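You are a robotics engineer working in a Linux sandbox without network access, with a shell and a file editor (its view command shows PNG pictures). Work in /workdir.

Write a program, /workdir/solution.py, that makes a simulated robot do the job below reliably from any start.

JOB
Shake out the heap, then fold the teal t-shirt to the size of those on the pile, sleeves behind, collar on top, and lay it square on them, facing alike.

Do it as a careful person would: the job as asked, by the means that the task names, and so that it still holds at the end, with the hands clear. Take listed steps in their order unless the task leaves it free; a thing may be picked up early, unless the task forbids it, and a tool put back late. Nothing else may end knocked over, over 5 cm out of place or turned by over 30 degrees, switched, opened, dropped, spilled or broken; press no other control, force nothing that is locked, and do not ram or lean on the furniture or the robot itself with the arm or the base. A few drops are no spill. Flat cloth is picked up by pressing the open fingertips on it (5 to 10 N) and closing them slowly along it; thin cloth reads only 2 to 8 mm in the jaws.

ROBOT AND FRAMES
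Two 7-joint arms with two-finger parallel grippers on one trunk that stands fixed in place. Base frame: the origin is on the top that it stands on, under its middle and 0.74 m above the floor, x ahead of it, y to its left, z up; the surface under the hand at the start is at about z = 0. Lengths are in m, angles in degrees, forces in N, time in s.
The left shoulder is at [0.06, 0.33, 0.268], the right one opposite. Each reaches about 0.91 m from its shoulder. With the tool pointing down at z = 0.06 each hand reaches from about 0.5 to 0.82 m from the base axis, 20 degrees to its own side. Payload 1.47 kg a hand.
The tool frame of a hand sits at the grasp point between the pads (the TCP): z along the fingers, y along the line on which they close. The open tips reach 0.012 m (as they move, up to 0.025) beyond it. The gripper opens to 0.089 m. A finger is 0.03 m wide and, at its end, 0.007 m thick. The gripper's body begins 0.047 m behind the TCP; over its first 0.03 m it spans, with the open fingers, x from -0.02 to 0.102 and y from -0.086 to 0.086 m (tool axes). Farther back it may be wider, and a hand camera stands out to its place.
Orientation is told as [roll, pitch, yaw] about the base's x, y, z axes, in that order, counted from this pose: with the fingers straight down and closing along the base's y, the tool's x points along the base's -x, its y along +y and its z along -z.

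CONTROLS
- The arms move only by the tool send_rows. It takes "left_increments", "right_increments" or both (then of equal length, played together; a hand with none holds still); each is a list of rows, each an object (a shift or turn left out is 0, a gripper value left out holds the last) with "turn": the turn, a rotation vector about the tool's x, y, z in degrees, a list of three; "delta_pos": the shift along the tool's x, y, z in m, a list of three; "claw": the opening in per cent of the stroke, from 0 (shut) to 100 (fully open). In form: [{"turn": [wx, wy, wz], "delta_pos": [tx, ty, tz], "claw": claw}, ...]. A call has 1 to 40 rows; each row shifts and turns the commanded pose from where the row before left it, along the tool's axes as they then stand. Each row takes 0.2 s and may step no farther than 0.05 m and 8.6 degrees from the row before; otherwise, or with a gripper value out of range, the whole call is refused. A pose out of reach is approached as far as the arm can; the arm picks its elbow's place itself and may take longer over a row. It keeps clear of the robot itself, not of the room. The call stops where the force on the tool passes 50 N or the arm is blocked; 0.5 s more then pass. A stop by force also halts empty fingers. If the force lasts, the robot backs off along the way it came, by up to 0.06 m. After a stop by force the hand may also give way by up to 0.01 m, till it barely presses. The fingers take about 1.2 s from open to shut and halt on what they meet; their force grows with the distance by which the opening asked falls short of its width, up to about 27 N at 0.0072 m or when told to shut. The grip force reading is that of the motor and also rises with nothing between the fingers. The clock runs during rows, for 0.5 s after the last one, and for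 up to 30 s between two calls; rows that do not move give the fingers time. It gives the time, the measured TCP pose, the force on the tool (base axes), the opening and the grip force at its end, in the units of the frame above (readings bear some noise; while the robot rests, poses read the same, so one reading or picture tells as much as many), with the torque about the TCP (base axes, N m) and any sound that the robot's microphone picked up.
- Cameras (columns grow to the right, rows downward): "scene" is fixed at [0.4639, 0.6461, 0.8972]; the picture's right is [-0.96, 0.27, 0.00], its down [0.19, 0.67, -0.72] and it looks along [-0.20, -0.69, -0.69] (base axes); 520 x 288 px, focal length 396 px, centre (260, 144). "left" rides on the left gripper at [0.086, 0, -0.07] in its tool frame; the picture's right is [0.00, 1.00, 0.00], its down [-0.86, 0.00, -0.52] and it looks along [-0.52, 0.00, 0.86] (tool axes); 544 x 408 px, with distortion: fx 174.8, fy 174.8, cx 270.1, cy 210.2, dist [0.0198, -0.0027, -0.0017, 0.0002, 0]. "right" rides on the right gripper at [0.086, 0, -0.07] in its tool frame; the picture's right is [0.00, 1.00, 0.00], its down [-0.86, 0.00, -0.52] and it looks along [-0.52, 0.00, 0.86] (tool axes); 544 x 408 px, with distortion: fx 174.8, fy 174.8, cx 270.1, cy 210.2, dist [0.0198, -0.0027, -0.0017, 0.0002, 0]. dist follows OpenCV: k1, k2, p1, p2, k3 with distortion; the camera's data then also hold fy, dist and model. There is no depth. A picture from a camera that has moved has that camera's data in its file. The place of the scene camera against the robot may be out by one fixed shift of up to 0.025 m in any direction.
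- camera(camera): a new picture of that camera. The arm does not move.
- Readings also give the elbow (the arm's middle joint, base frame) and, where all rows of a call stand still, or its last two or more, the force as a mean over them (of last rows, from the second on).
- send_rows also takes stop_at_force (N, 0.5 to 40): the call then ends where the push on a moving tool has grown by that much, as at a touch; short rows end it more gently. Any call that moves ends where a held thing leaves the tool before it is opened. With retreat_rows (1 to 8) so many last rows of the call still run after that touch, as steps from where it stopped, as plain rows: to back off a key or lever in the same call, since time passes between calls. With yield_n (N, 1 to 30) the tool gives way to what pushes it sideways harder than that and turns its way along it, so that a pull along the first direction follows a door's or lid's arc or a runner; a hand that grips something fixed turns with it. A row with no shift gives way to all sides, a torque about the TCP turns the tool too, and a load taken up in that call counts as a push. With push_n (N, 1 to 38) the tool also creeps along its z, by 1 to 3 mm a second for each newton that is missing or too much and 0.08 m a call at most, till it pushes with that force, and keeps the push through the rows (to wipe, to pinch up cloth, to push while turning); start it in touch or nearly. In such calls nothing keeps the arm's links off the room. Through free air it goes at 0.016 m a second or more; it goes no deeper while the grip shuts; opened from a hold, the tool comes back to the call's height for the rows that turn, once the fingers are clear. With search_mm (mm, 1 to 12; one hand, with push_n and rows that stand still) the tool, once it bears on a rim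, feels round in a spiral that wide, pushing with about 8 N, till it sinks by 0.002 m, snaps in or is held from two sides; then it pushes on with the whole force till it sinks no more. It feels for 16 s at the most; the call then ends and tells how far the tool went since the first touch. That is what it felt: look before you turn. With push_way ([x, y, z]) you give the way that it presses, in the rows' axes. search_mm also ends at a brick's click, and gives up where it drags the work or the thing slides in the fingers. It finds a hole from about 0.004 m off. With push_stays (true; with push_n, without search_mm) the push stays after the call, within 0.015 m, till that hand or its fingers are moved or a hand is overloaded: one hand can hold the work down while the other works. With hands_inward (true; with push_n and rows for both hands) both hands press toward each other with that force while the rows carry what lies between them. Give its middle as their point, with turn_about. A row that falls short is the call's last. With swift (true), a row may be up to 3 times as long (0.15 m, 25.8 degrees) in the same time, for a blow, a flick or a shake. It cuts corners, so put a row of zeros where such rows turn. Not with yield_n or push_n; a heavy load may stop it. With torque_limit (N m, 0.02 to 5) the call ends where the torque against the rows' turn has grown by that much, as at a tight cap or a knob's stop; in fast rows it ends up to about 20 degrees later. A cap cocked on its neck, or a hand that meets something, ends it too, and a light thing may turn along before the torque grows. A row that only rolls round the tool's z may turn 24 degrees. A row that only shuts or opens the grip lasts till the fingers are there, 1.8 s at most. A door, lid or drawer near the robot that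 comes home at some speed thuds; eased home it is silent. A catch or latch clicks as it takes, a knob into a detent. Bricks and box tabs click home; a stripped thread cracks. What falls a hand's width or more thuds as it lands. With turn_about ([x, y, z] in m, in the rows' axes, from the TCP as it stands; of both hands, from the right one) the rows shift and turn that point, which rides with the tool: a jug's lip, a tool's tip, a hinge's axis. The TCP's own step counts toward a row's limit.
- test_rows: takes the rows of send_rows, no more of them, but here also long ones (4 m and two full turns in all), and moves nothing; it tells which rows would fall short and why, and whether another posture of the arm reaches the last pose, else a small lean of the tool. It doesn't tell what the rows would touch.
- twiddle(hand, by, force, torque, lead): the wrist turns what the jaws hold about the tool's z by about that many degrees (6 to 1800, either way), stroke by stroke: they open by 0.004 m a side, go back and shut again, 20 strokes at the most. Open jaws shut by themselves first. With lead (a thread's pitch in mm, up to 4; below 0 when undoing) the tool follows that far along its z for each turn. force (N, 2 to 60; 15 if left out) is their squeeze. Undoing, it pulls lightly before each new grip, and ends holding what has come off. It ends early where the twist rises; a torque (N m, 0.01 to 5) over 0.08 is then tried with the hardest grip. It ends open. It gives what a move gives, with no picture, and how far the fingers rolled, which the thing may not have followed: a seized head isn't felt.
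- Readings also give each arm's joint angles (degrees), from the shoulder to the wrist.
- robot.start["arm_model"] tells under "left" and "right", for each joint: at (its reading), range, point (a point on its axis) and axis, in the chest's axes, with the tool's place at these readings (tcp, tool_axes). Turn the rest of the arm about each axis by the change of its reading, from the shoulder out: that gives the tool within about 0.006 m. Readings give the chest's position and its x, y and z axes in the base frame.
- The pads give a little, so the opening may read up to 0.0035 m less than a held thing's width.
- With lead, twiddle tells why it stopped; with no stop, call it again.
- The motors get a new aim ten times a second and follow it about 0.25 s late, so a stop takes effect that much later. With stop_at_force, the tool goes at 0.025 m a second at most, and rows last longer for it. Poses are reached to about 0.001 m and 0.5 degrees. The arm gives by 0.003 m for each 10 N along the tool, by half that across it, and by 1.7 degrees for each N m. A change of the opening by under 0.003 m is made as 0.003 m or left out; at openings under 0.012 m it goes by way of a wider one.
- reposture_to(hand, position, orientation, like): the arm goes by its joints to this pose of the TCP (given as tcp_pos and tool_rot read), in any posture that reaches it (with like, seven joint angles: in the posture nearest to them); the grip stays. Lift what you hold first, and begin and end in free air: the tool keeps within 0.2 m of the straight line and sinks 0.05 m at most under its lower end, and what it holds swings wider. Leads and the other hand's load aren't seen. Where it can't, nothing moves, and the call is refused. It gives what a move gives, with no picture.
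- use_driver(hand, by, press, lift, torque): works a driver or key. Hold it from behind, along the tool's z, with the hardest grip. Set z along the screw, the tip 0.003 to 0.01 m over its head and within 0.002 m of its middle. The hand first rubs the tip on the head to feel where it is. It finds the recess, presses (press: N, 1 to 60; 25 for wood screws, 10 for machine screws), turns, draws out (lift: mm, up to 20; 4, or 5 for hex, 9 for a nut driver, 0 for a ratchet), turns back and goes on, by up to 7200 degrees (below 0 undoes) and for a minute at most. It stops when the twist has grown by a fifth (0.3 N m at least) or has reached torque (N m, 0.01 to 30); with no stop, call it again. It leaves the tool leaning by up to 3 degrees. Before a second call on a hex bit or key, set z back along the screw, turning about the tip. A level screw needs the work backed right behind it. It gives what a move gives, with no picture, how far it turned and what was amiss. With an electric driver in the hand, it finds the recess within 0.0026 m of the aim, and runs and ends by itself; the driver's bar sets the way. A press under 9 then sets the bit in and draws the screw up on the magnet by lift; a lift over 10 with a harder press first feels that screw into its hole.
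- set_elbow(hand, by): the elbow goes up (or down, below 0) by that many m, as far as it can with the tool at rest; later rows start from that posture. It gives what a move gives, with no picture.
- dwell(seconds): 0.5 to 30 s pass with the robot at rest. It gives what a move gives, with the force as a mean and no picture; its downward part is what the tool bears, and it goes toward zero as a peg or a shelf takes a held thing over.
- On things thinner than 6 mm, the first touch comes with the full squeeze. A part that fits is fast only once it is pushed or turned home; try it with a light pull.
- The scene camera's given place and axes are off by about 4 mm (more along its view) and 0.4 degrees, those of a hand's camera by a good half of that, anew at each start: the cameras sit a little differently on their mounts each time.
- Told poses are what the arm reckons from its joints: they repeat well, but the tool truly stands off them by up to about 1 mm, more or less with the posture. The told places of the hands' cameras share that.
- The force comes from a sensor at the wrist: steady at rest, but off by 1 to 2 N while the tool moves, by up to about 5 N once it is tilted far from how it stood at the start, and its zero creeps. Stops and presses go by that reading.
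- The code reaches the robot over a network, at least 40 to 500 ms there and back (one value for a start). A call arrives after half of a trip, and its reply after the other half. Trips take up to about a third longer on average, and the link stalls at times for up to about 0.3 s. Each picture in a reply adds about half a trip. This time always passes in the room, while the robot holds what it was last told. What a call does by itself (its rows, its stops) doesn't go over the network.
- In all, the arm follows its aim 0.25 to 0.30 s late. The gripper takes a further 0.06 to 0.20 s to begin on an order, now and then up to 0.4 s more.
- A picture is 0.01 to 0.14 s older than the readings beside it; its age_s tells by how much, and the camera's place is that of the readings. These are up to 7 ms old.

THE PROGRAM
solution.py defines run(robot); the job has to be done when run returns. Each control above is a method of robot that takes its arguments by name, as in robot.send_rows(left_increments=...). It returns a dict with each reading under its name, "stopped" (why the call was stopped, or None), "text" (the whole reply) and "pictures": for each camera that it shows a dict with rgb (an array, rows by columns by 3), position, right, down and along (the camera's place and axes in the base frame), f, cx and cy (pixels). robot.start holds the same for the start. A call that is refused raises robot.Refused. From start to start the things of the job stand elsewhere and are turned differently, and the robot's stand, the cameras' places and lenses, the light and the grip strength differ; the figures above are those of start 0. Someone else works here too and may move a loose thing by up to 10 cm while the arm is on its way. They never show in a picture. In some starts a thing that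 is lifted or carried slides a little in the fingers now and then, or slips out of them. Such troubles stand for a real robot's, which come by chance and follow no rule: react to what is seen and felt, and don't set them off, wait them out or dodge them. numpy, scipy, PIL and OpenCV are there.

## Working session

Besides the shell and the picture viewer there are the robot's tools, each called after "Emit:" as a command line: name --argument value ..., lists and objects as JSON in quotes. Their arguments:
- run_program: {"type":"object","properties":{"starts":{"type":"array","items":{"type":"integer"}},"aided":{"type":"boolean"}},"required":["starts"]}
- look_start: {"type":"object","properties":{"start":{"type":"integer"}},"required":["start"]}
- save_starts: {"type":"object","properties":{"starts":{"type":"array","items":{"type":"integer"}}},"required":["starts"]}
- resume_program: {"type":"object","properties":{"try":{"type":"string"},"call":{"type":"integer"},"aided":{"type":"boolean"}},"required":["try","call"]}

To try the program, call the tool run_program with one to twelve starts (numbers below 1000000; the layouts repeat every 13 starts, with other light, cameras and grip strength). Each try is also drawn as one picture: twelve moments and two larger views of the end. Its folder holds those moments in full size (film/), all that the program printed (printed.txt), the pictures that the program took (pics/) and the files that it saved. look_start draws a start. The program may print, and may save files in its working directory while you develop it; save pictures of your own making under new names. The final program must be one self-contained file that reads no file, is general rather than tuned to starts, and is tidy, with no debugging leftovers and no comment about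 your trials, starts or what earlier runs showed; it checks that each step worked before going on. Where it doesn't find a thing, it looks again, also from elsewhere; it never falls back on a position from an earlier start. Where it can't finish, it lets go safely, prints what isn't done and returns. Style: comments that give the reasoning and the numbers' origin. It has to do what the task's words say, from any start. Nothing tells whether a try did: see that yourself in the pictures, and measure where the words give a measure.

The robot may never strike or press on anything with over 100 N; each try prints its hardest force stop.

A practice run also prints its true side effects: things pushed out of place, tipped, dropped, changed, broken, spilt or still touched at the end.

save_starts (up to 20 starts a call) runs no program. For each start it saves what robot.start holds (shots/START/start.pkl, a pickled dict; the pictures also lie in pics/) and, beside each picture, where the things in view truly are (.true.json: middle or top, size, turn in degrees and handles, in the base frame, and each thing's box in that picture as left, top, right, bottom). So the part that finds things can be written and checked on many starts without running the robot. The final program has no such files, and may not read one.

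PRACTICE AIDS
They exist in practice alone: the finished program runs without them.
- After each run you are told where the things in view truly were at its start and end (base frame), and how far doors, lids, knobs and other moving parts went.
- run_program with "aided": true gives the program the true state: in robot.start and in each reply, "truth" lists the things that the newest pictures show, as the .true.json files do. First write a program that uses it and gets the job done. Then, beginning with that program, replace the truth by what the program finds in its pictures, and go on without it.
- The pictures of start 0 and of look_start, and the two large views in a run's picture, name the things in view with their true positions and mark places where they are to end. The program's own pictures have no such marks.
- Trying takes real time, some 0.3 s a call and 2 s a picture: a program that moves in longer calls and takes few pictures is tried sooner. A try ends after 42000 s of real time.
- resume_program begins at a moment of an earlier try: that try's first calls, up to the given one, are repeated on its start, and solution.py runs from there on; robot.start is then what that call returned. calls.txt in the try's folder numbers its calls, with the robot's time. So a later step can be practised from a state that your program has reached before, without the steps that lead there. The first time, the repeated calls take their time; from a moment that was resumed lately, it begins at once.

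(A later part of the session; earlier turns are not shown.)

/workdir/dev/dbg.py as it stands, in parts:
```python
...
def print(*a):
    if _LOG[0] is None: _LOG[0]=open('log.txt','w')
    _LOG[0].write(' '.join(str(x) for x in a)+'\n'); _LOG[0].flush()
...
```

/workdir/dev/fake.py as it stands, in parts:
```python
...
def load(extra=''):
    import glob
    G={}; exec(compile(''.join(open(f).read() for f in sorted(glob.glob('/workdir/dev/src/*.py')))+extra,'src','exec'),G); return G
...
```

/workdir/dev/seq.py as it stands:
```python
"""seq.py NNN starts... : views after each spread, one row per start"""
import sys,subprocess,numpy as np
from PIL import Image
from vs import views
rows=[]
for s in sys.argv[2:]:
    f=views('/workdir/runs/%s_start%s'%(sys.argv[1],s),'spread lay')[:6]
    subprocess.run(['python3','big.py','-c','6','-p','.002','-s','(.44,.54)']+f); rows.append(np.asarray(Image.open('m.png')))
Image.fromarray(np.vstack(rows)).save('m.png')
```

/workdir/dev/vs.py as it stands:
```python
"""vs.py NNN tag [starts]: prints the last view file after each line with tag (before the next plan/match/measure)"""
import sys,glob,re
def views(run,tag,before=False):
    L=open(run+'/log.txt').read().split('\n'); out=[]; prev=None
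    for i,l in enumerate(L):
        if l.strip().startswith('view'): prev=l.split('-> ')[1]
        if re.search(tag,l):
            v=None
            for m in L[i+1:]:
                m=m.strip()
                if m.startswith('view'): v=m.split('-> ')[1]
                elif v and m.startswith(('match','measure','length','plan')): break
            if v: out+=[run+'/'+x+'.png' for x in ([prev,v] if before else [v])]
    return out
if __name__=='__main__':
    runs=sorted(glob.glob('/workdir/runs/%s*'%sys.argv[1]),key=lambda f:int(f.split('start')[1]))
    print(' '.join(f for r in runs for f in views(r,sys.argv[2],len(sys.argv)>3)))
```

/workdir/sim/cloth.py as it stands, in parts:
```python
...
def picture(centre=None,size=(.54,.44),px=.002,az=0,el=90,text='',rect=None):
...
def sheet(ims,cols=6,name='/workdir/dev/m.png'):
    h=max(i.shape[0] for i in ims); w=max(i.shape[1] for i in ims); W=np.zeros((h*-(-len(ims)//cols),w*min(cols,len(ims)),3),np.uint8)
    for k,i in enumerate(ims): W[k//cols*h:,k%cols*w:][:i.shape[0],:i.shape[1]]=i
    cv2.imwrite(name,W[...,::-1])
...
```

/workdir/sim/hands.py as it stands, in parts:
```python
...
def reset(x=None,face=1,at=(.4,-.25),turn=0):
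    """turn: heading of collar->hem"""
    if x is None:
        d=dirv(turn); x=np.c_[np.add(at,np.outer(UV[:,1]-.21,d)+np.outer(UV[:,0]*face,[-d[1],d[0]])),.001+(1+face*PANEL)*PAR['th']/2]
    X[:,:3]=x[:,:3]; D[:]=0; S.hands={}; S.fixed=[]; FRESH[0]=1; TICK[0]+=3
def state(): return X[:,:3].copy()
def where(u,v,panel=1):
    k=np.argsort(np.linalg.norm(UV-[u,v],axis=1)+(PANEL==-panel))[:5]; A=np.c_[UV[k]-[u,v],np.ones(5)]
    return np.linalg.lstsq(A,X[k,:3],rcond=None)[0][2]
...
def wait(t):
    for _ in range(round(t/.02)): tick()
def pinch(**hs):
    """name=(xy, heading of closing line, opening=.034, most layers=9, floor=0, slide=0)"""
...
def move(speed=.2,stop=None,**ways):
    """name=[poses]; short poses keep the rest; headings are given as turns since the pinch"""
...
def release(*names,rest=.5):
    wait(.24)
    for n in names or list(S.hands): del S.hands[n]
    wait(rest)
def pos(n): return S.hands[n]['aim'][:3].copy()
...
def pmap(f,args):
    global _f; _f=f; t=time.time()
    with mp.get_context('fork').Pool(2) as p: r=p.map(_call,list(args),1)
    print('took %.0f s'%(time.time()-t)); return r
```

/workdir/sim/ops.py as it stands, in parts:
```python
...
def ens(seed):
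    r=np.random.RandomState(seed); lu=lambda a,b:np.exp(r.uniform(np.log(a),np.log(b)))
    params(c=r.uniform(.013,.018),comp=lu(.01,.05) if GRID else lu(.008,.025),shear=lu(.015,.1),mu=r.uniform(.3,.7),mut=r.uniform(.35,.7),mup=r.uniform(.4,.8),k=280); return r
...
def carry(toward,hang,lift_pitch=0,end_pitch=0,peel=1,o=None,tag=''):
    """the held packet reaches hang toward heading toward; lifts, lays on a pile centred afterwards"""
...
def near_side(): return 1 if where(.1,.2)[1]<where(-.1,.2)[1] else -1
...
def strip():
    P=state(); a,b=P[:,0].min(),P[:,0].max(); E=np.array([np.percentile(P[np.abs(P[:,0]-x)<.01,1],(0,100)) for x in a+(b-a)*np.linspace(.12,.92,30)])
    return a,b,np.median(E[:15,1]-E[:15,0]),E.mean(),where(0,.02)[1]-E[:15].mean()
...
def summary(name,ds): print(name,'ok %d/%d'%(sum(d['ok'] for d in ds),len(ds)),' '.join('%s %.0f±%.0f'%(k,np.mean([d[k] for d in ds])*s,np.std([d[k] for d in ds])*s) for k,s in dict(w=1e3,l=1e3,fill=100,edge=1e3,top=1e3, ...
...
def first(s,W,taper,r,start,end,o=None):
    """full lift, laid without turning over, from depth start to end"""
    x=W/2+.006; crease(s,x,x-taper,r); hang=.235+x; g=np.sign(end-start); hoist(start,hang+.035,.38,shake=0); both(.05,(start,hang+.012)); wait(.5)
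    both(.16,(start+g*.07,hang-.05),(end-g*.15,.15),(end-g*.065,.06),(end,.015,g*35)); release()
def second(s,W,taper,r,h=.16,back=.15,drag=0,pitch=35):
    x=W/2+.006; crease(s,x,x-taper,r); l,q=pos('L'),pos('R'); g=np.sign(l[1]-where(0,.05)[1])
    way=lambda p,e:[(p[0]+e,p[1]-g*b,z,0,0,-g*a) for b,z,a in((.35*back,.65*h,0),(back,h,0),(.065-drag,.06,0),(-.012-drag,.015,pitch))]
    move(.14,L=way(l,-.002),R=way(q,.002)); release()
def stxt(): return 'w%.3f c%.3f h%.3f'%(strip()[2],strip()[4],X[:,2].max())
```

View /workdir/dev/m.png

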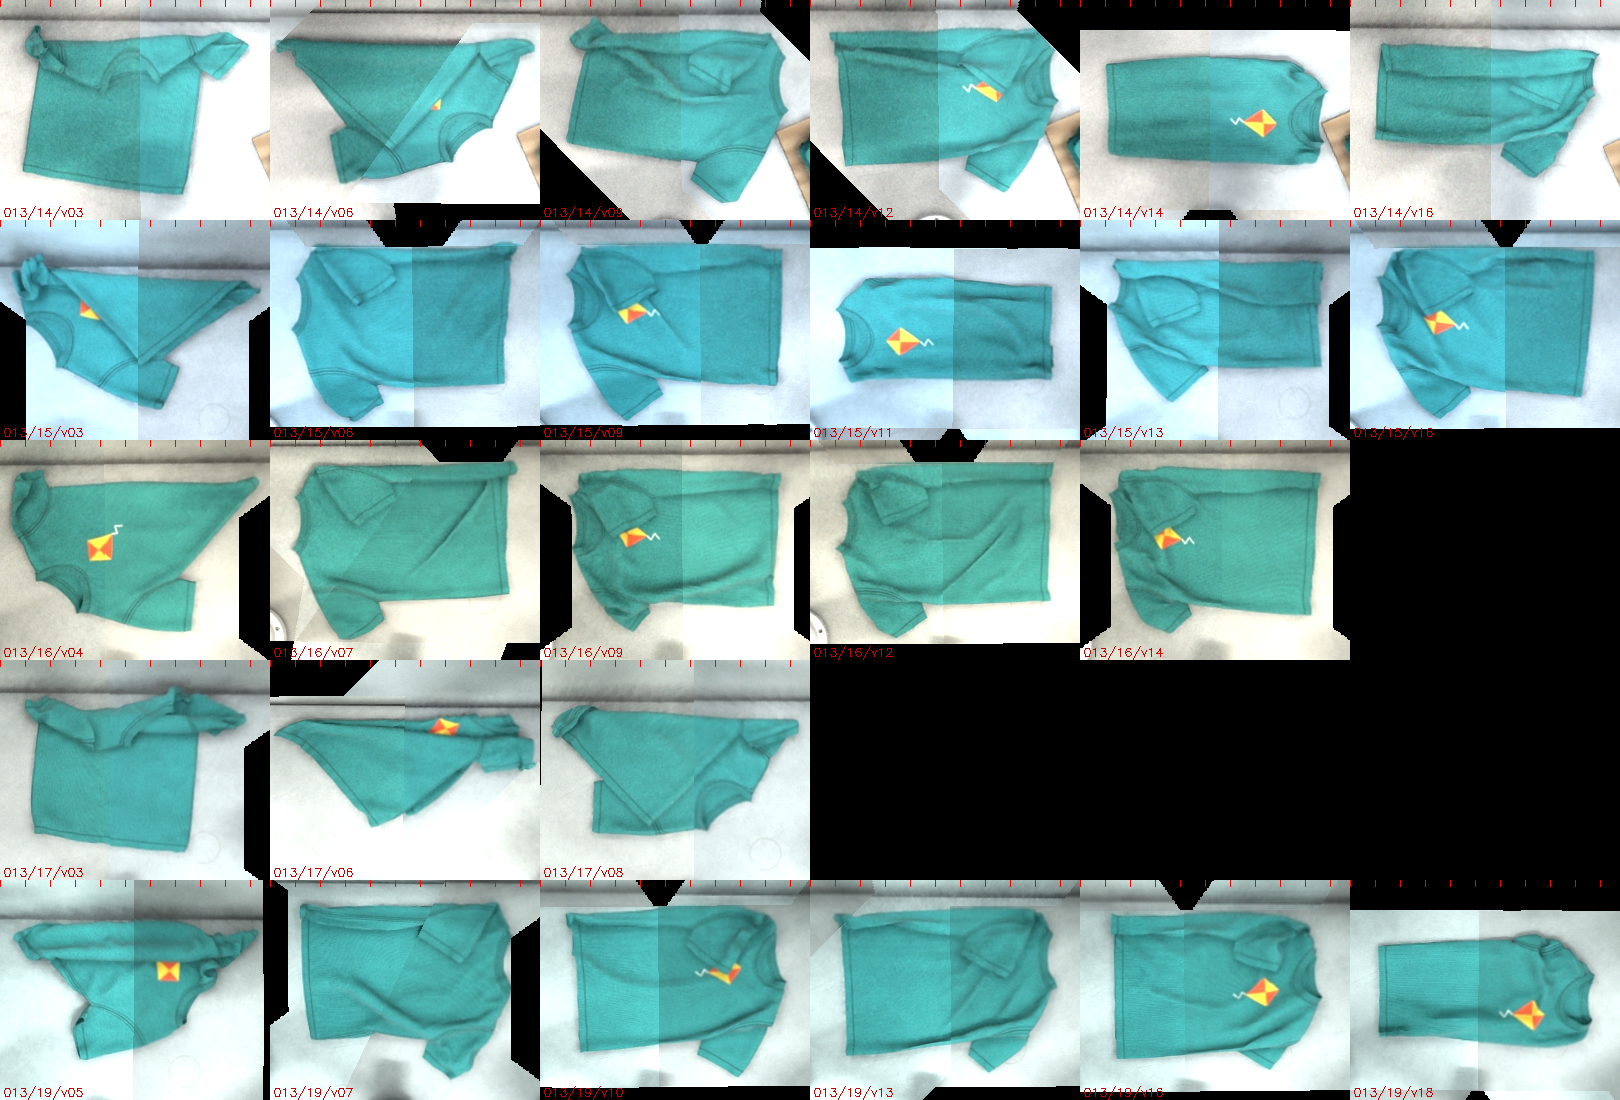

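```bash
cd /workdir/dev; ls ../runs | tr '\n' ' ' | tail -c 900; echo; ls ../runs/01[123]*/*end*.pkl; python3 - <<'E'
import pickle,numpy as np
P=pickle.load(open('piles.pkl','rb')); R=pickle.load(open('rooms.pkl','rb'))
for i in range(13): print(i,P[i],R[i])
E
```

```text
003_start2 004_start0 004_start6 004_start7 004_start9 005_start9 006_start9 007_start0 007_start1 007_start10 007_start11 007_start12 007_start2 007_start3 007_start4 007_start5 007_start6 007_start7 007_start8 008_start8 009_start0 009_start10 009_start11 009_start12 009_start2 009_start3 009_start4 009_start5 009_start6 009_start7 009_start8 009_start9 010_start0 010_start1 010_start10 010_start12 010_start2 010_start3 010_start4 010_start5 010_start6 010_start7 010_start8 010_start9 011_start0 011_start1 011_start10 011_start11 011_start12 011_start2 011_start3 011_start4 011_start6 011_start7 011_start8 011_start9 012_start11 013_start13 013_start14 013_start15 013_start16 013_start17 013_start18 013_start19 013_start20 013_start21 013_start23 013_start24 013_start25 
../runs/011_start3/v28_end.pkl
../runs/011_start4/v18_end.pkl
../runs/011_start7/v23_end.pkl
../runs/011_start9/v30_end.pkl
../runs/013_start20/v14_end.pkl
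../runs/013_start24/v14_end.pkl
0 ([0.013, -0.571], -112.0) {'corner': array([0.56475746, 0.3211931 ]), 'angle': np.float64(-9.5), 'T': {'teal t-shirt0.032': {'name': 'teal t-shirt', 'centre': [0.168, 0.09, 0.032], 'corners': [[0.063, 0.128, 0.005], [0.223, -0.018, 0.004], [0.269, 0.071, 0.011], [0.137, 0.211, 0.012]], 'top_z': 0.108, 'own_corners': [[0.254, 0.09, 0.002], [0.175, 0.084, 0.001], [0.137, 0.195, 0.001], [0.211, 0.007, 0.001]], 'lies_open': 0.2, 'neck': [0.084, 0.132, 0.002], 'box': [290, -3, 434, 84]}}}
1 ([0.227, -0.038], -64.0) {'corner': array([0.51784298, 0.75853454]), 'angle': np.float64(2.0), 'T': {'teal t-shirt0.032': {'name': 'teal t-shirt', 'centre': [0.181, 0.478, 0.032], 'corners': [[0.078, 0.476, 0.011], [0.235, 0.365, 0.012], [0.291, 0.461, 0.005], [0.106, 0.572, 0.004]], 'top_z': 0.108, 'own_corners': [[0.097, 0.46, 0.002], [0.173, 0.482, 0.001], [0.233, 0.381, 0.001], [0.122, 0.55, 0.001]], 'lies_open': 0.2, 'neck': [0.272, 0.453, 0.002], 'box': [165, -2, 294, 123]}, 'folded teal t-shirt0.039': {'name': 'folded teal t-shirt', 'centre': [0.227, -0.038, 0.039], 'size': [0.189, 0.229, 0.021], 'yaw': -64.0, 'tilt': 0, 'foot_top_z': [0.029, 0.05], 'box': [-12, 101, -3, 128]}, 'folded teal t-shirt0.018': {'name': 'folded teal t-shirt', 'centre': [0.233, -0.036, 0.018], 'size': [0.189, 0.229, 0.021], 'yaw': -65.0, 'tilt': 0, 'foot_top_z': [0.006, 0.03], 'box': [-12, 85, 16, 138]}, 'display board0.004': {'name': 'display board', 'centre': [0.229, -0.035, 0.004], 'size': [0.224, 0.27, 0.008], 'yaw': -65.0, 'tilt': 0, 'foot_top_z': [0.0, 0.008], 'box': [-12, 58, 57, 174]}}}
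2 ([0.164, -0.527], -87.0) {'corner': array([0.49485222, 0.39651139]), 'angle': np.float64(0.75), 'T': {'teal t-shirt0.032': {'name': 'teal t-shirt', 'centre': [0.144, 0.119, 0.032], 'corners': [[0.037, 0.136, 0.004], [0.148, 0.0, 0.005], [0.26, 0.09, 0.003], [0.144, 0.212, 0.006]], 'top_z': 0.11, 'own_corners': [[0.153, 0.162, 0.001], [0.173, 0.113, 0.002], [0.157, 0.006, 0.001], [0.089, 0.156, 0.001]], 'lies_open': 0.2, 'neck': [0.142, 0.084, 0.044], 'box': [308, -3, 437, 74]}, 'folded teal t-shirt0.039': {'name': 'folded teal t-shirt', 'centre': [0.164, -0.527, 0.039], 'size': [0.189, 0.229, 0.021], 'yaw': -87.0, 'tilt': 0, 'foot_top_z': [0.029, 0.05], 'box': [-13, 6, 22, 77]}, 'folded teal t-shirt0.018': {'name': 'folded teal t-shirt', 'centre': [0.173, -0.524, 0.018], 'size': [0.189, 0.229, 0.021], 'yaw': -89.0, 'tilt': 0, 'foot_top_z': [0.006, 0.03], 'box': [-13, -4, 40, 81]}, 'display board0.004': {'name': 'display board', 'centre': [0.167, -0.525, 0.004], 'size': [0.224, 0.27, 0.008], 'yaw': -88.0, 'tilt': 0, 'foot_top_z': [0.0, 0.008], 'box': [-13, -4, 78, 102]}}}
3 ([0.169, -0.522], -81.0) {'corner': array([0.42634043, 0.47790987]), 'angle': np.float64(10.75), 'T': {'teal t-shirt0.032': {'name': 'teal t-shirt', 'centre': [0.13, 0.145, 0.032], 'corners': [[0.029, 0.127, 0.011], [0.201, 0.043, 0.012], [0.241, 0.146, 0.005], [0.041, 0.226, 0.004]], 'top_z': 0.108, 'own_corners': [[0.05, 0.114, 0.002], [0.122, 0.148, 0.001], [0.196, 0.058, 0.001], [0.06, 0.207, 0.001]], 'lies_open': 0.2, 'neck': [0.224, 0.135, 0.002]}, 'folded teal t-shirt0.039': {'name': 'folded teal t-shirt', 'centre': [0.169, -0.522, 0.039], 'size': [0.189, 0.229, 0.021], 'yaw': -81.0, 'tilt': 0, 'foot_top_z': [0.029, 0.05]}, 'folded teal t-shirt0.018': {'name': 'folded teal t-shirt', 'centre':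 [0.176, -0.521, 0.018], 'size': [0.189, 0.229, 0.021], 'yaw': -83.0, 'tilt': 0, 'foot_top_z': [0.006, 0.03]}, 'display board0.004': {'name': 'display board', 'centre': [0.172, -0.519, 0.004], 'size': [0.224, 0.27, 0.008], 'yaw': -82.0, 'tilt': 0, 'foot_top_z': [0.0, 0.008]}}}
4 ([0.015, -0.547], -75.0) {'corner': array([0.54031179, 0.33809343]), 'angle': np.float64(-8.0), 'T': {'teal t-shirt0.032': {'name': 'teal t-shirt', 'centre': [0.149, 0.096, 0.032], 'corners': [[0.044, 0.131, 0.005], [0.208, -0.009, 0.004], [0.252, 0.081, 0.011], [0.115, 0.217, 0.012]], 'top_z': 0.108, 'own_corners': [[0.236, 0.1, 0.002], [0.157, 0.091, 0.001], [0.115, 0.201, 0.001], [0.196, 0.015, 0.001]], 'lies_open': 0.2, 'neck': [0.064, 0.136, 0.002], 'box': [286, -2, 418, 63]}, 'folded teal t-shirt0.018': {'name': 'folded teal t-shirt', 'centre': [0.022, -0.545, 0.018], 'size': [0.189, 0.229, 0.021], 'yaw': -77.0, 'tilt': 0, 'foot_top_z': [0.006, 0.03]}, 'display board0.004': {'name': 'display board', 'centre': [0.018, -0.544, 0.004], 'size': [0.224, 0.27, 0.008], 'yaw': -76.0, 'tilt': 0, 'foot_top_z': [0.0, 0.008]}}}
5 ([0.182, -0.108], -101.0) {'corner': array([0.66506181, 0.66628582]), 'angle': np.float64(-12.0), 'T': {'teal t-shirt0.032': {'name': 'teal t-shirt', 'centre': [0.265, 0.449, 0.032], 'corners': [[0.159, 0.503, 0.003], [0.245, 0.359, 0.006], [0.365, 0.41, 0.004], [0.287, 0.566, 0.005]], 'top_z': 0.11, 'own_corners': [[0.247, 0.409, 0.001], [0.238, 0.461, 0.002], [0.277, 0.562, 0.001], [0.31, 0.401, 0.001]], 'lies_open': 0.19, 'neck': [0.275, 0.483, 0.044], 'box': [227, -1, 368, 142]}, 'folded teal t-shirt0.039': {'name': 'folded teal t-shirt', 'centre': [0.182, -0.108, 0.039], 'size': [0.189, 0.229, 0.021], 'yaw': -101.0, 'tilt': 0, 'foot_top_z': [0.029, 0.05]}, 'folded teal t-shirt0.018':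 {'name': 'folded teal t-shirt', 'centre': [0.19, -0.108, 0.018], 'size': [0.189, 0.229, 0.021], 'yaw': -102.0, 'tilt': 0, 'foot_top_z': [0.006, 0.03]}, 'display board0.004': {'name': 'display board', 'centre': [0.186, -0.107, 0.004], 'size': [0.224, 0.27, 0.008], 'yaw': -102.0, 'tilt': 0, 'foot_top_z': [0.0, 0.008], 'box': [-12, 68, 15, 124]}}}
6 ([0.334, -0.499], -89.0) {'corner': array([0.40056575, 0.46712212]), 'angle': np.float64(11.25), 'T': {'teal t-shirt0.032': {'name': 'teal t-shirt', 'centre': [0.115, 0.116, 0.032], 'corners': [[0.004, 0.115, 0.005], [0.205, 0.035, 0.004], [0.217, 0.134, 0.011], [0.044, 0.218, 0.012]], 'top_z': 0.108, 'own_corners': [[0.196, 0.147, 0.002], [0.124, 0.113, 0.001], [0.049, 0.203, 0.001], [0.185, 0.054, 0.001]], 'lies_open': 0.2, 'neck': [0.022, 0.126, 0.002], 'box': [316, -2, 413, 50]}, 'folded teal t-shirt0.039': {'name': 'folded teal t-shirt', 'centre': [0.334, -0.499, 0.039], 'size': [0.189, 0.229, 0.021], 'yaw': -89.0, 'tilt': 0, 'foot_top_z': [0.029, 0.05], 'box': [-13, 37, 96, 178]}, 'folded teal t-shirt0.018': {'name': 'folded teal t-shirt', 'centre': [0.342, -0.504, 0.018], 'size': [0.189, 0.229, 0.021], 'yaw': -90.0, 'tilt': 0, 'foot_top_z': [0.006, 0.03], 'box': [25, 46, 106, 176]}, 'display board0.004': {'name': 'display board', 'centre': [0.338, -0.497, 0.004], 'size': [0.224, 0.27, 0.008], 'yaw': -90.0, 'tilt': 0, 'foot_top_z': [0.0, 0.008], 'box': [-13, 25, 130, 185]}}}
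7 ([0.277, -0.131], -65.0) {'corner': array([0.56149911, 0.72084308]), 'angle': np.float64(-2.0), 'T': {'teal t-shirt0.032': {'name': 'teal t-shirt', 'centre': [0.199, 0.461, 0.032], 'corners': [[0.093, 0.482, 0.004], [0.197, 0.342, 0.005], [0.313, 0.427, 0.003], [0.202, 0.554, 0.006]], 'top_z': 0.11, 'own_corners': [[0.21, 0.504, 0.001], [0.227, 0.454, 0.002], [0.207, 0.348, 0.001], [0.146, 0.501, 0.001]], 'lies_open': 0.2, 'neck': [0.195, 0.426, 0.044], 'box': [187, -1, 334, 107]}, 'folded teal t-shirt0.039': {'name': 'folded teal t-shirt', 'centre': [0.277, -0.131, 0.039], 'size': [0.189, 0.229, 0.021], 'yaw': -65.0, 'tilt': 0, 'foot_top_z': [0.029, 0.05]}, 'folded teal t-shirt0.018': {'name': 'folded teal t-shirt', 'centre': [0.283, -0.131, 0.018], 'size': [0.189, 0.229, 0.021], 'yaw': -67.0, 'tilt': 0, 'foot_top_z': [0.006, 0.03], 'box': [-12, 97, 7, 134]}, 'display board0.004': {'name': 'display board', 'centre': [0.28, -0.127, 0.004], 'size': [0.224, 0.27, 0.008], 'yaw': -66.0, 'tilt': 0, 'foot_top_z': [0.0, 0.008], 'box': [-12, 71, 49, 170]}}}
8 ([0.281, -0.419], -99.0) {'corner': array([0.55344998, 0.43360595]), 'angle': np.float64(-2.25), 'T': {'teal t-shirt0.032': {'name': 'teal t-shirt', 'centre': [0.19, 0.175, 0.032], 'corners': [[0.084, 0.196, 0.004], [0.188, 0.055, 0.005], [0.304, 0.14, 0.003], [0.194, 0.267, 0.006]], 'top_z': 0.11, 'own_corners': [[0.201, 0.217, 0.001], [0.218, 0.167, 0.002], [0.197, 0.061, 0.001], [0.137, 0.214, 0.001]], 'lies_open': 0.2, 'neck': [0.186, 0.14, 0.044], 'box': [281, -3, 451, 99]}, 'folded teal t-shirt0.039': {'name': 'folded teal t-shirt', 'centre': [0.281, -0.419, 0.039], 'size': [0.189, 0.229, 0.021], 'yaw': -99.0, 'tilt': 0, 'foot_top_z': [0.029, 0.05], 'box': [-13, 49, 42, 160]}, 'folded teal t-shirt0.018': {'name': 'folded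 teal t-shirt', 'centre': [0.288, -0.425, 0.018], 'size': [0.189, 0.229, 0.021], 'yaw': -100.0, 'tilt': 0, 'foot_top_z': [0.006, 0.03], 'box': [-13, 1, 57, 160]}, 'display board0.004': {'name': 'display board', 'centre': [0.285, -0.418, 0.004], 'size': [0.224, 0.27, 0.008], 'yaw': -100.0, 'tilt': 0, 'foot_top_z': [0.0, 0.008], 'box': [-13, -4, 88, 176]}}}
9 ([0.303, -0.394], -67.0) {'corner': array([0.43617351, 0.44725124]), 'angle': np.float64(6.5), 'T': {'teal t-shirt0.032': {'name': 'teal t-shirt', 'centre': [0.115, 0.14, 0.032], 'corners': [[0.007, 0.146, 0.004], [0.131, 0.022, 0.005], [0.233, 0.122, 0.003], [0.106, 0.232, 0.006]], 'top_z': 0.11, 'own_corners': [[0.12, 0.184, 0.001], [0.145, 0.137, 0.002], [0.139, 0.029, 0.001], [0.057, 0.172, 0.001]], 'lies_open': 0.2, 'neck': [0.116, 0.105, 0.044], 'box': [312, -4, 492, 105]}, 'folded teal t-shirt0.039': {'name': 'folded teal t-shirt', 'centre': [0.303, -0.394, 0.039], 'size': [0.189, 0.229, 0.021], 'yaw': -67.0, 'tilt': 0, 'foot_top_z': [0.029, 0.05], 'box': [-13, 51, 142, 211]}, 'folded teal t-shirt0.018': {'name': 'folded teal t-shirt', 'centre': [0.31, -0.387, 0.018], 'size': [0.189, 0.229, 0.021], 'yaw': -68.0, 'tilt': 0, 'foot_top_z': [0.006, 0.03], 'box': [37, 57, 151, 207]}, 'display board0.004': {'name': 'display board', 'centre': [0.305, -0.391, 0.004], 'size': [0.224, 0.27, 0.008], 'yaw': -67.0, 'tilt': 0, 'foot_top_z': [0.0, 0.008], 'box': [-13, 20, 178, 222]}}}
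10 ([0.359, -0.416], -94.0) {'corner': array([0.41997166, 0.46753375]), 'angle': np.float64(12.0), 'T': {'teal t-shirt0.032': {'name': 'teal t-shirt', 'centre': [0.139, 0.11, 0.032], 'corners': [[0.02, 0.116, 0.003], [0.158, 0.02, 0.006], [0.247, 0.115, 0.004], [0.112, 0.226, 0.005]], 'top_z': 0.11, 'own_corners': [[0.139, 0.066, 0.001], [0.11, 0.11, 0.002], [0.104, 0.218, 0.001], [0.2, 0.084, 0.001]], 'lies_open': 0.19, 'neck': [0.135, 0.145, 0.044]}, 'folded teal t-shirt0.039': {'name': 'folded teal t-shirt', 'centre': [0.359, -0.416, 0.039], 'size': [0.189, 0.229, 0.021], 'yaw': -94.0, 'tilt': 0, 'foot_top_z': [0.029, 0.05], 'box': [-13, 23, 69, 180]}, 'folded teal t-shirt0.018': {'name': 'folded teal t-shirt', 'centre': [0.365, -0.417, 0.018], 'size': [0.189, 0.229, 0.021], 'yaw': -95.0, 'tilt': 0, 'foot_top_z': [0.006, 0.03], 'box': [-13, -4, 85, 177]}, 'display board0.004': {'name': 'display board', 'centre': [0.363, -0.414, 0.004], 'size': [0.224, 0.27, 0.008], 'yaw': -95.0, 'tilt': 0, 'foot_top_z': [0.0, 0.008], 'box': [-13, -4, 119, 191]}}}
11 ([0.06, -0.54], -96.0) {'corner': array([0.54816672, 0.27978965]), 'angle': np.float64(-10.5), 'T': {'teal t-shirt0.032': {'name': 'teal t-shirt', 'centre': [0.15, 0.056, 0.032], 'corners': [[0.042, 0.106, 0.003], [0.132, -0.035, 0.006], [0.251, 0.019, 0.004], [0.169, 0.174, 0.005]], 'top_z': 0.11, 'own_corners': [[0.133, 0.015, 0.001], [0.122, 0.067, 0.002], [0.158, 0.169, 0.001], [0.196, 0.009, 0.001]], 'lies_open': 0.19, 'neck': [0.159, 0.09, 0.044], 'box': [306, -2, 418, 64]}, 'folded teal t-shirt0.039': {'name': 'folded teal t-shirt', 'centre': [0.06, -0.54, 0.039], 'size': [0.189, 0.229, 0.021], 'yaw': -96.0, 'tilt': 0, 'foot_top_z': [0.029, 0.05]}, 'folded teal t-shirt0.018': {'name': 'folded teal t-shirt', 'centre':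 [0.07, -0.538, 0.018], 'size': [0.189, 0.229, 0.021], 'yaw': -98.0, 'tilt': 0, 'foot_top_z': [0.006, 0.03]}}}
12 ([0.33, -0.433], -52.0) {'corner': array([0.43759132, 0.45028306]), 'angle': np.float64(8.0), 'T': {'teal t-shirt0.032': {'name': 'teal t-shirt', 'centre': [0.124, 0.132, 0.032], 'corners': [[0.016, 0.134, 0.004], [0.144, 0.014, 0.005], [0.243, 0.118, 0.003], [0.111, 0.223, 0.006]], 'top_z': 0.11, 'own_corners': [[0.127, 0.176, 0.001], [0.154, 0.13, 0.002], [0.152, 0.022, 0.001], [0.065, 0.161, 0.001]], 'lies_open': 0.2, 'neck': [0.127, 0.097, 0.044], 'box': [309, -3, 467, 112]}, 'folded teal t-shirt0.039': {'name': 'folded teal t-shirt', 'centre': [0.33, -0.433, 0.039], 'size': [0.189, 0.229, 0.021], 'yaw': -52.0, 'tilt': 0, 'foot_top_z': [0.029, 0.05], 'box': [6, 79, 151, 212]}, 'folded teal t-shirt0.018': {'name': 'folded teal t-shirt', 'centre': [0.334, -0.431, 0.018], 'size': [0.189, 0.229, 0.021], 'yaw': -53.0, 'tilt': 0, 'foot_top_z': [0.006, 0.03], 'box': [50, 82, 157, 204]}, 'display board0.004': {'name': 'display board', 'centre': [0.331, -0.429, 0.004], 'size': [0.224, 0.27, 0.008], 'yaw': -52.0, 'tilt': 0, 'foot_top_z': [0.0, 0.008], 'box': [5, 50, 183, 221]}}}
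```

```bash
cd /workdir/sim; cat > c6.py <<'E'
from ops import *
import pickle
ST=pickle.load(open('strips.pkl','rb'))
def run(seed,op,most):
    r=ens(seed); o=[]; reset(ST[seed]); wait(.1)
    a,b,w,y,_=strip(); pinch(R=((a+.22,y),0,op,most)); d=carry(180,.2225-op/2,0,-30,peel=0,o=o)
    return o[-1],d
C=[(.085,2),(.04,2)]
R=pmap(run,[(s,*c) for c in C for s in range(12)]); sheet([r[0] for r in R],12)
for i,c in enumerate(C): summary(c,[r[1] for r in R[12*i:12*i+12]])
E
python3 c6.py
```

```text
took 28 s
(0.085, 2) ok 0/12 w 251±26 l 226±11 fill 77±6 edge 34±11 top 107±13 col 61±38 off 70±281 slv 19±23 face 71±23 cx -1±6 cy -0±6
(0.04, 2) ok 0/12 w 229±20 l 223±13 fill 77±6 edge 28±12 top 103±11 col 37±35 off 90±275 slv 18±14 face 62±22 cx -5±8 cy -6±10
```

```bash
cd /workdir/dev; python3 seq.py 013 13 18 20 21 23 24 25 >/dev/null
```

```text
(no output)
```

View /workdir/dev/m.png

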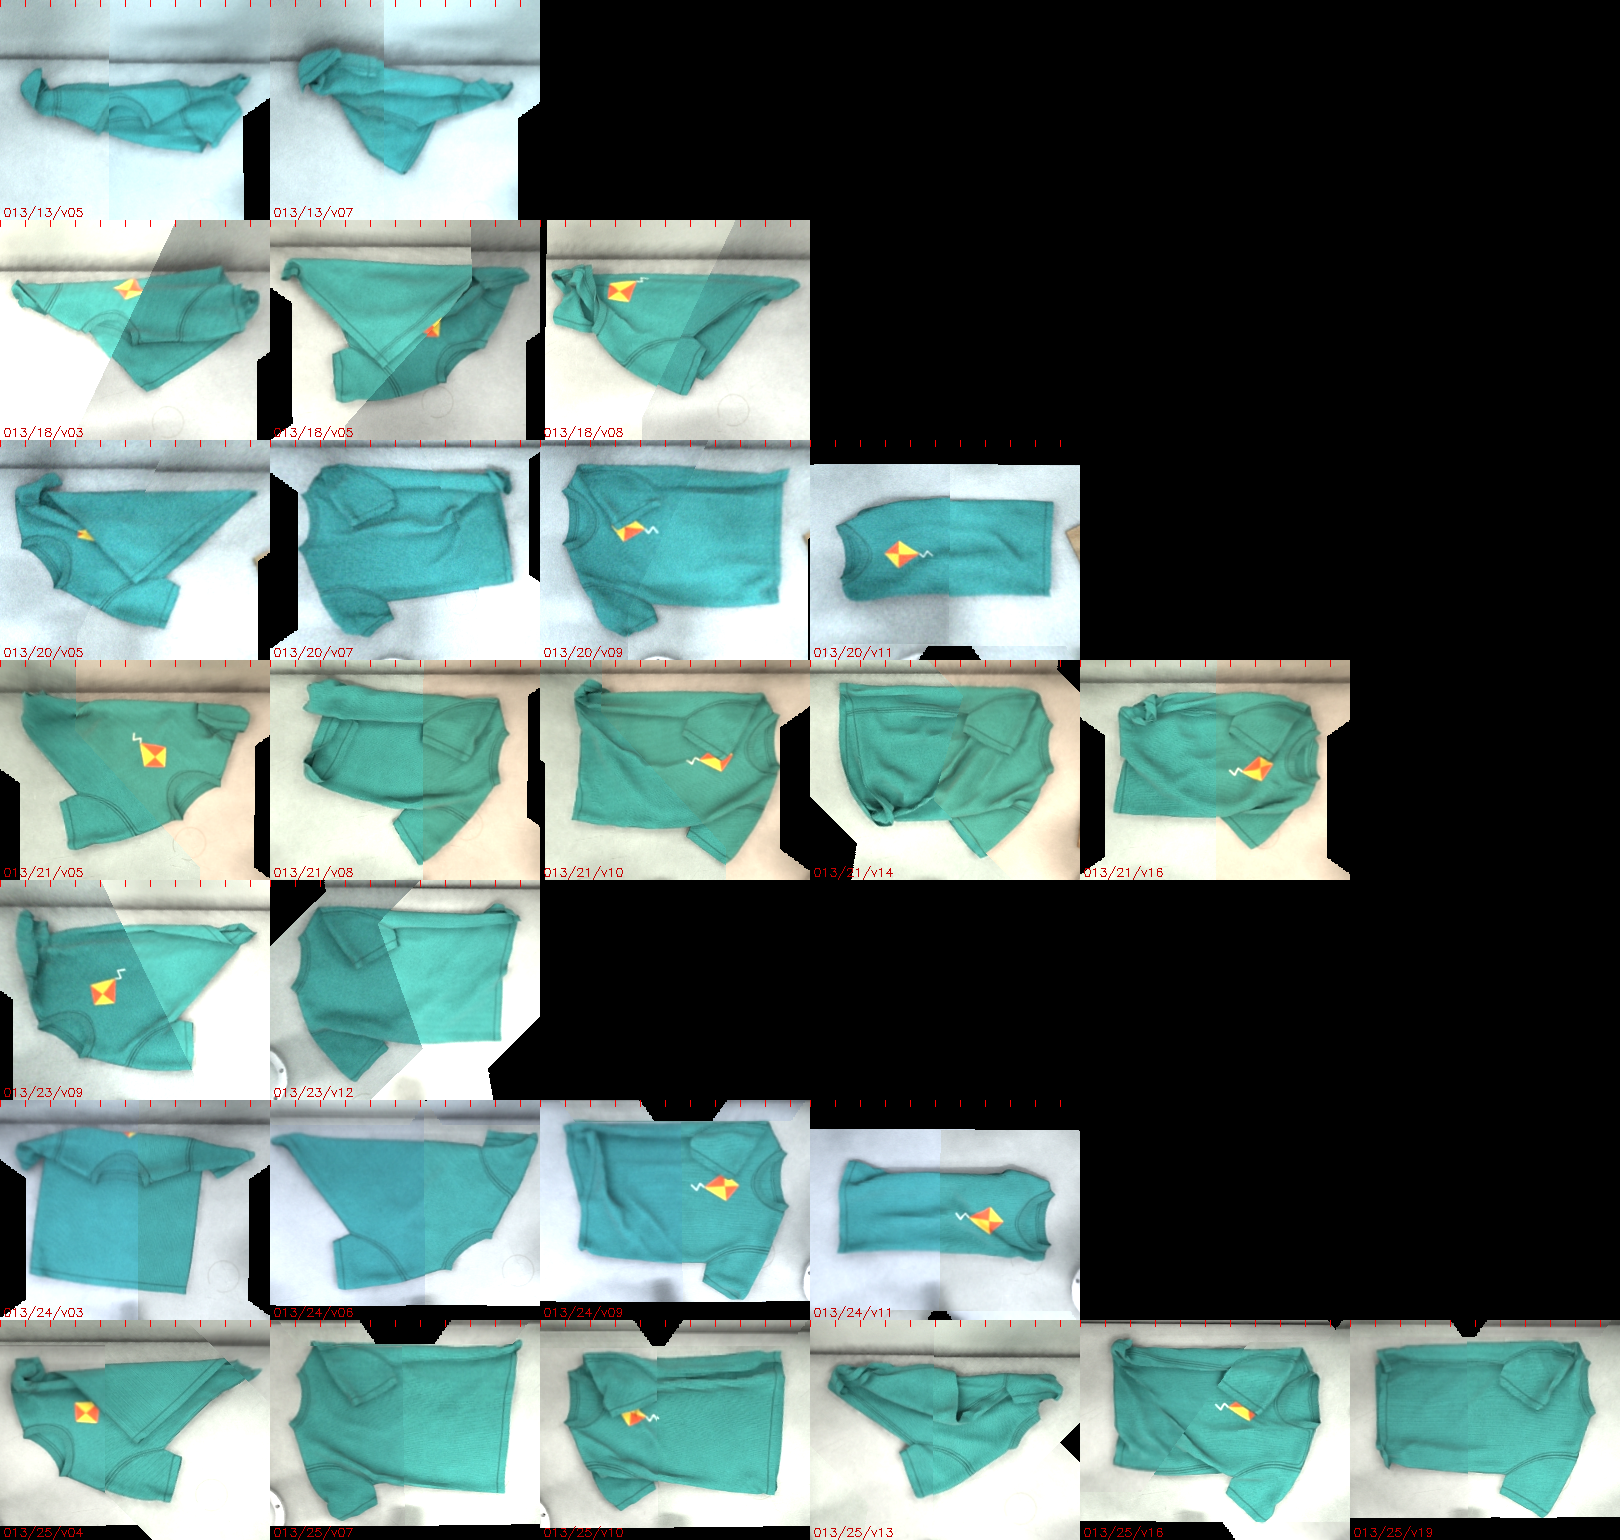

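```bash
cd /workdir/sim; cat > c7.py <<'E'
from ops import *
import pickle
def half(s):
    P=state(); c=where(0,.1); g=np.sign(where(s*.05,.1)[1]-c[1]); return [round(1e3*((P[np.abs(P[:,0]-where(0,v)[0])<.012,1]-where(0,v)[1])*g).max()) for v in(.06,.2,.4)]
def run(seed,drag,h):
    r=ens(seed); o=[]; reset(face=1,at=(.42,-.26)); wait(.1); s=near_side()
    first(s,.16,.008,r,.04,.04+.321+drag); a=half(s)
    second(-s,.16,.008,r,h=h,back=.14,drag=drag/3); o+=[picture(size=(.48,.26),px=.0025,text=stxt()),picture(size=(.48,.26),px=.0025,el=-90)]; x=state()
    return o,x,a+half(s)+half(-s)
C=[(0,.15),(.03,.165)]
R=pmap(run,[(s,*c) for c in C for s in range(8)]); sheet(sum([r[0] for r in R],[]),8); pickle.dump([r[1] for r in R],open('strips2.pkl','wb'))
for i,c in enumerate(C): A=np.array([r[2] for r in R[8*i:8*i+8]]); print(c,A.mean(0).round(),A.std(0).round())
E
python3 c7.py
```

```text
took 31 s
(0, 0.15) [ 88.  81.  73. 102.  94.  87.  88.  82.  75.] [1. 4. 1. 2. 3. 2. 1. 2. 2.]
(0.03, 0.165) [ 87.  81.  74. 104. 101.  92.  88.  83.  75.] [2. 4. 1. 2. 2. 4. 1. 3. 4.]
```

View /workdir/dev/m.png

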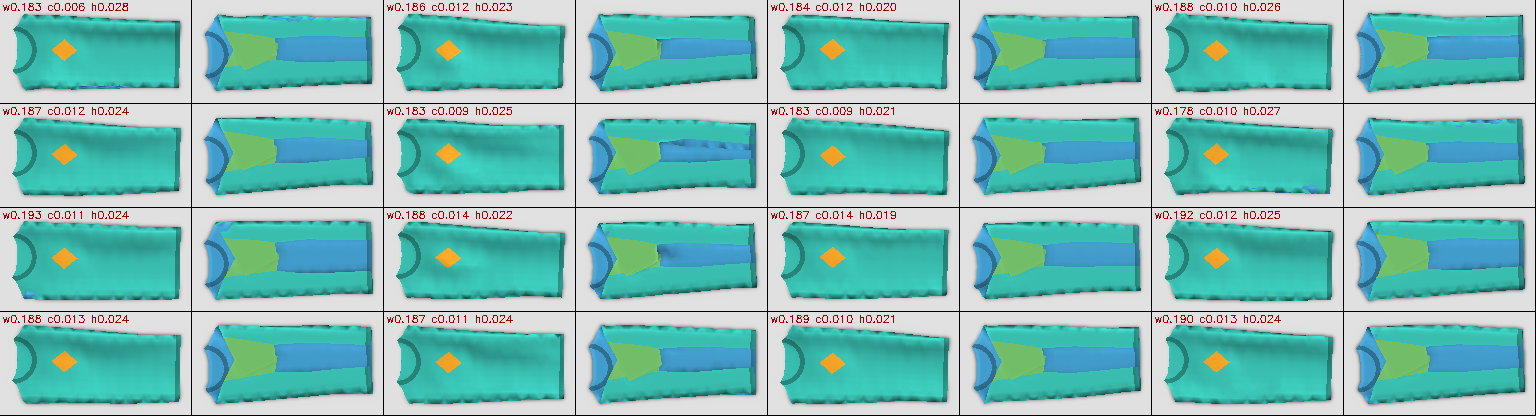

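```bash
cd /workdir/sim; cat >> ops.py <<'E'
def second1(s,W,taper,r,h=.15,back=.12,drag=.005,pitch=35):
    x=W/2+.006; n=lambda:r.normal(0,.003,3); g=np.sign(where(s*x,.048)[1]-where(0,.05)[1])
    pinch(L=(where(s*x,.048)+n(),90,.034,9,0,-g),R=(where(s*(x-taper),.40)+n(),90,.034,9,0,-g)); l,q=pos('L'),pos('R')
    way=lambda p,e:[(p[0]+e,p[1]-g*b,z,0,0,-g*a) for b,z,a in((.35*back,.65*h,0),(back,h,0),(.06-drag,.06,0),(-drag,.015,pitch))]
    move(.14,L=way(l,-.003),R=way(q,.003)); release()
def half(s):
    P=state(); c=where(0,.1); g=np.sign(where(s*.05,.1)[1]-c[1]); return [round(1e3*((P[np.abs(P[:,0]-where(0,v)[0])<.012,1]-where(0,v)[1])*g).max()) for v in(.06,.2,.4)]
E
cat > c7.py <<'E'
from ops import *
import pickle
def run(seed):
    r=ens(seed); o=[]; reset(face=1,at=(.42,-.26)); wait(.1); s=near_side()
    first(s,.166,.006,r,.04,.04+.321); a=half(s)
    second1(-s,.166,.006,r); x=state()
    return stxt(),x,a+half(s)+half(-s)
R=pmap(run,range(12)); ST=[r[1] for r in R]; pickle.dump(ST,open('strips2.pkl','wb'))
A=np.array([r[2] for r in R]); print(A.mean(0).round(),A.std(0).round(),[r[0] for r in R[:4]])
def run(seed,op,lp,ep):
    r=ens(seed); o=[]; reset(ST[seed]); wait(.1)
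    a,b,w,y,_=strip(); pinch(R=((a+.225,y+r.normal(0,.003)),0,op)); d=carry(180,.227-op/2,lp,ep,peel=0,o=o)
    return o[-1],d
C=[(.085,0,-30),(.125,0,-30),(.125,0,-60),(.125,-45,-45),(.125,0,0)]
R=pmap(run,[(s,*c) for c in C for s in range(12)]); sheet([r[0] for r in R],12)
for i,c in enumerate(C): summary(c,[r[1] for r in R[12*i:12*i+12]])
E
python3 c7.py
```

```text
took 22 s
[91. 87. 84. 92. 88. 86. 89. 86. 83.] [3. 2. 5. 4. 1. 5. 2. 2. 5.] ['w0.177 c0.002 h0.021', 'w0.177 c0.005 h0.024', 'w0.178 c0.004 h0.022', 'w0.177 c0.004 h0.023']
took 68 s
(0.085, 0, -30) ok 3/12 w 215±30 l 225±7 fill 82±6 edge 16±13 top 105±7 col 73±32 off -22±13 slv 5±6 face 82±17 cx -1±2 cy -0±5
(0.125, 0, -30) ok 6/12 w 201±16 l 226±4 fill 83±5 edge 8±6 top 106±12 col 96±1 off -10±8 slv 1±1 face 90±4 cx 1±1 cy 1±2
(0.125, 0, -60) ok 6/12 w 194±16 l 218±5 fill 85±4 edge 9±5 top 105±7 col 94±2 off -11±8 slv 1±1 face 92±2 cx 1±1 cy 1±1
(0.125, -45, -45) ok 11/12 w 176±6 l 217±2 fill 88±2 edge 7±2 top 102±7 col 92±2 off -6±6 slv 1±1 face 93±3 cx 0±1 cy 0±2
(0.125, 0, 0) ok 3/12 w 209±20 l 230±7 fill 82±4 edge 11±9 top 108±15 col 96±3 off -10±10 slv 1±1 face 87±6 cx 0±2 cy 2±2
```

View /workdir/dev/m.png

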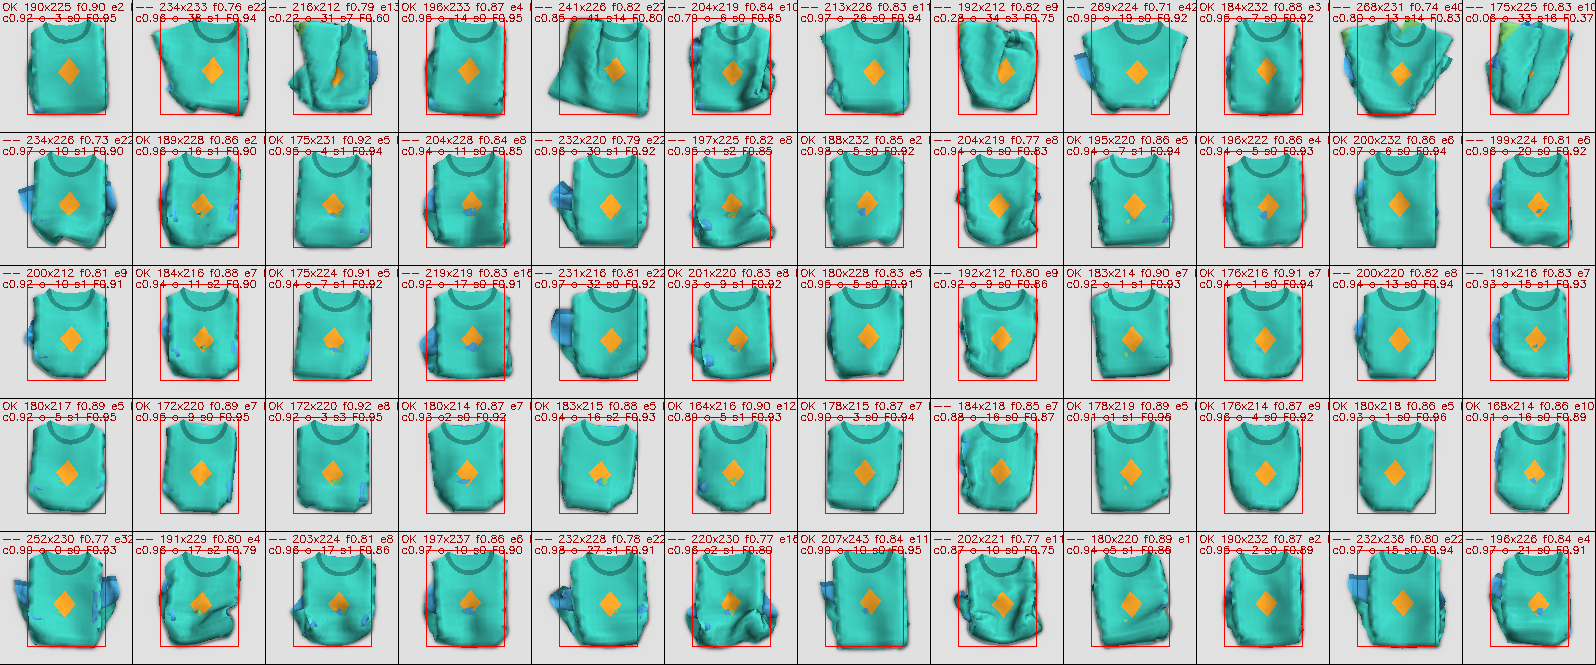

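```bash
cd /workdir/sim; cat > c8.py <<'E'
from ops import *
import pickle
ST=pickle.load(open('strips2.pkl','rb'))
def run(seed,op,lp,ep,most,fold):
    r=ens(seed); o=[]; reset(ST[seed]); wait(.1)
    a,b,w,y,_=strip(); pinch(R=((a+fold,y+r.normal(0,.003)),0,op,most)); d=carry(180,fold+.002-op/2,lp,ep,peel=0,o=o)
    return o[-1],d
C=[(.085,-45,-45,2,.225),(.085,-80,-60,2,.225),(.085,-55,-55,9,.22),(.125,-55,-55,2,.225),(.125,-25,-30,9,.225),(.125,45,-45,9,.225)]
R=pmap(run,[(s,*c) for c in C for s in range(12)]); sheet([r[0] for r in R],12)
for i,c in enumerate(C): summary(c,[r[1] for r in R[12*i:12*i+12]])
E
python3 c8.py
```

```text
took 82 s
(0.085, -45, -45, 2, 0.225) ok 0/12 w 224±20 l 222±7 fill 74±3 edge 22±9 top 102±7 col 87±15 off -3±18 slv 3±4 face 90±6 cx -3±5 cy -3±15
(0.085, -80, -60, 2, 0.225) ok 0/12 w 233±25 l 224±7 fill 71±4 edge 31±12 top 97±6 col 84±10 off -3±33 slv 8±7 face 89±5 cx -12±10 cy 2±17
(0.085, -55, -55, 9, 0.22) ok 12/12 w 175±7 l 216±2 fill 90±2 edge 8±2 top 94±6 col 93±4 off -1±5 slv 0±0 face 95±2 cx 0±1 cy -1±1
(0.125, -55, -55, 2, 0.225) ok 0/12 w 221±26 l 220±7 fill 73±4 edge 21±12 top 104±7 col 85±16 off -8±19 slv 2±3 face 90±5 cx -5±7 cy -1±15
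(0.125, -25, -30, 9, 0.225) ok 11/12 w 181±9 l 222±3 fill 89±2 edge 6±3 top 99±8 col 95±2 off -6±5 slv 1±1 face 93±4 cx 1±1 cy 0±1
(0.125, 45, -45, 9, 0.225) ok 0/12 w 253±21 l 209±11 fill 78±4 edge 34±8 top 101±10 col 52±24 off -6±13 slv 0±0 face 82±8 cx 1±2 cy -3±7
```

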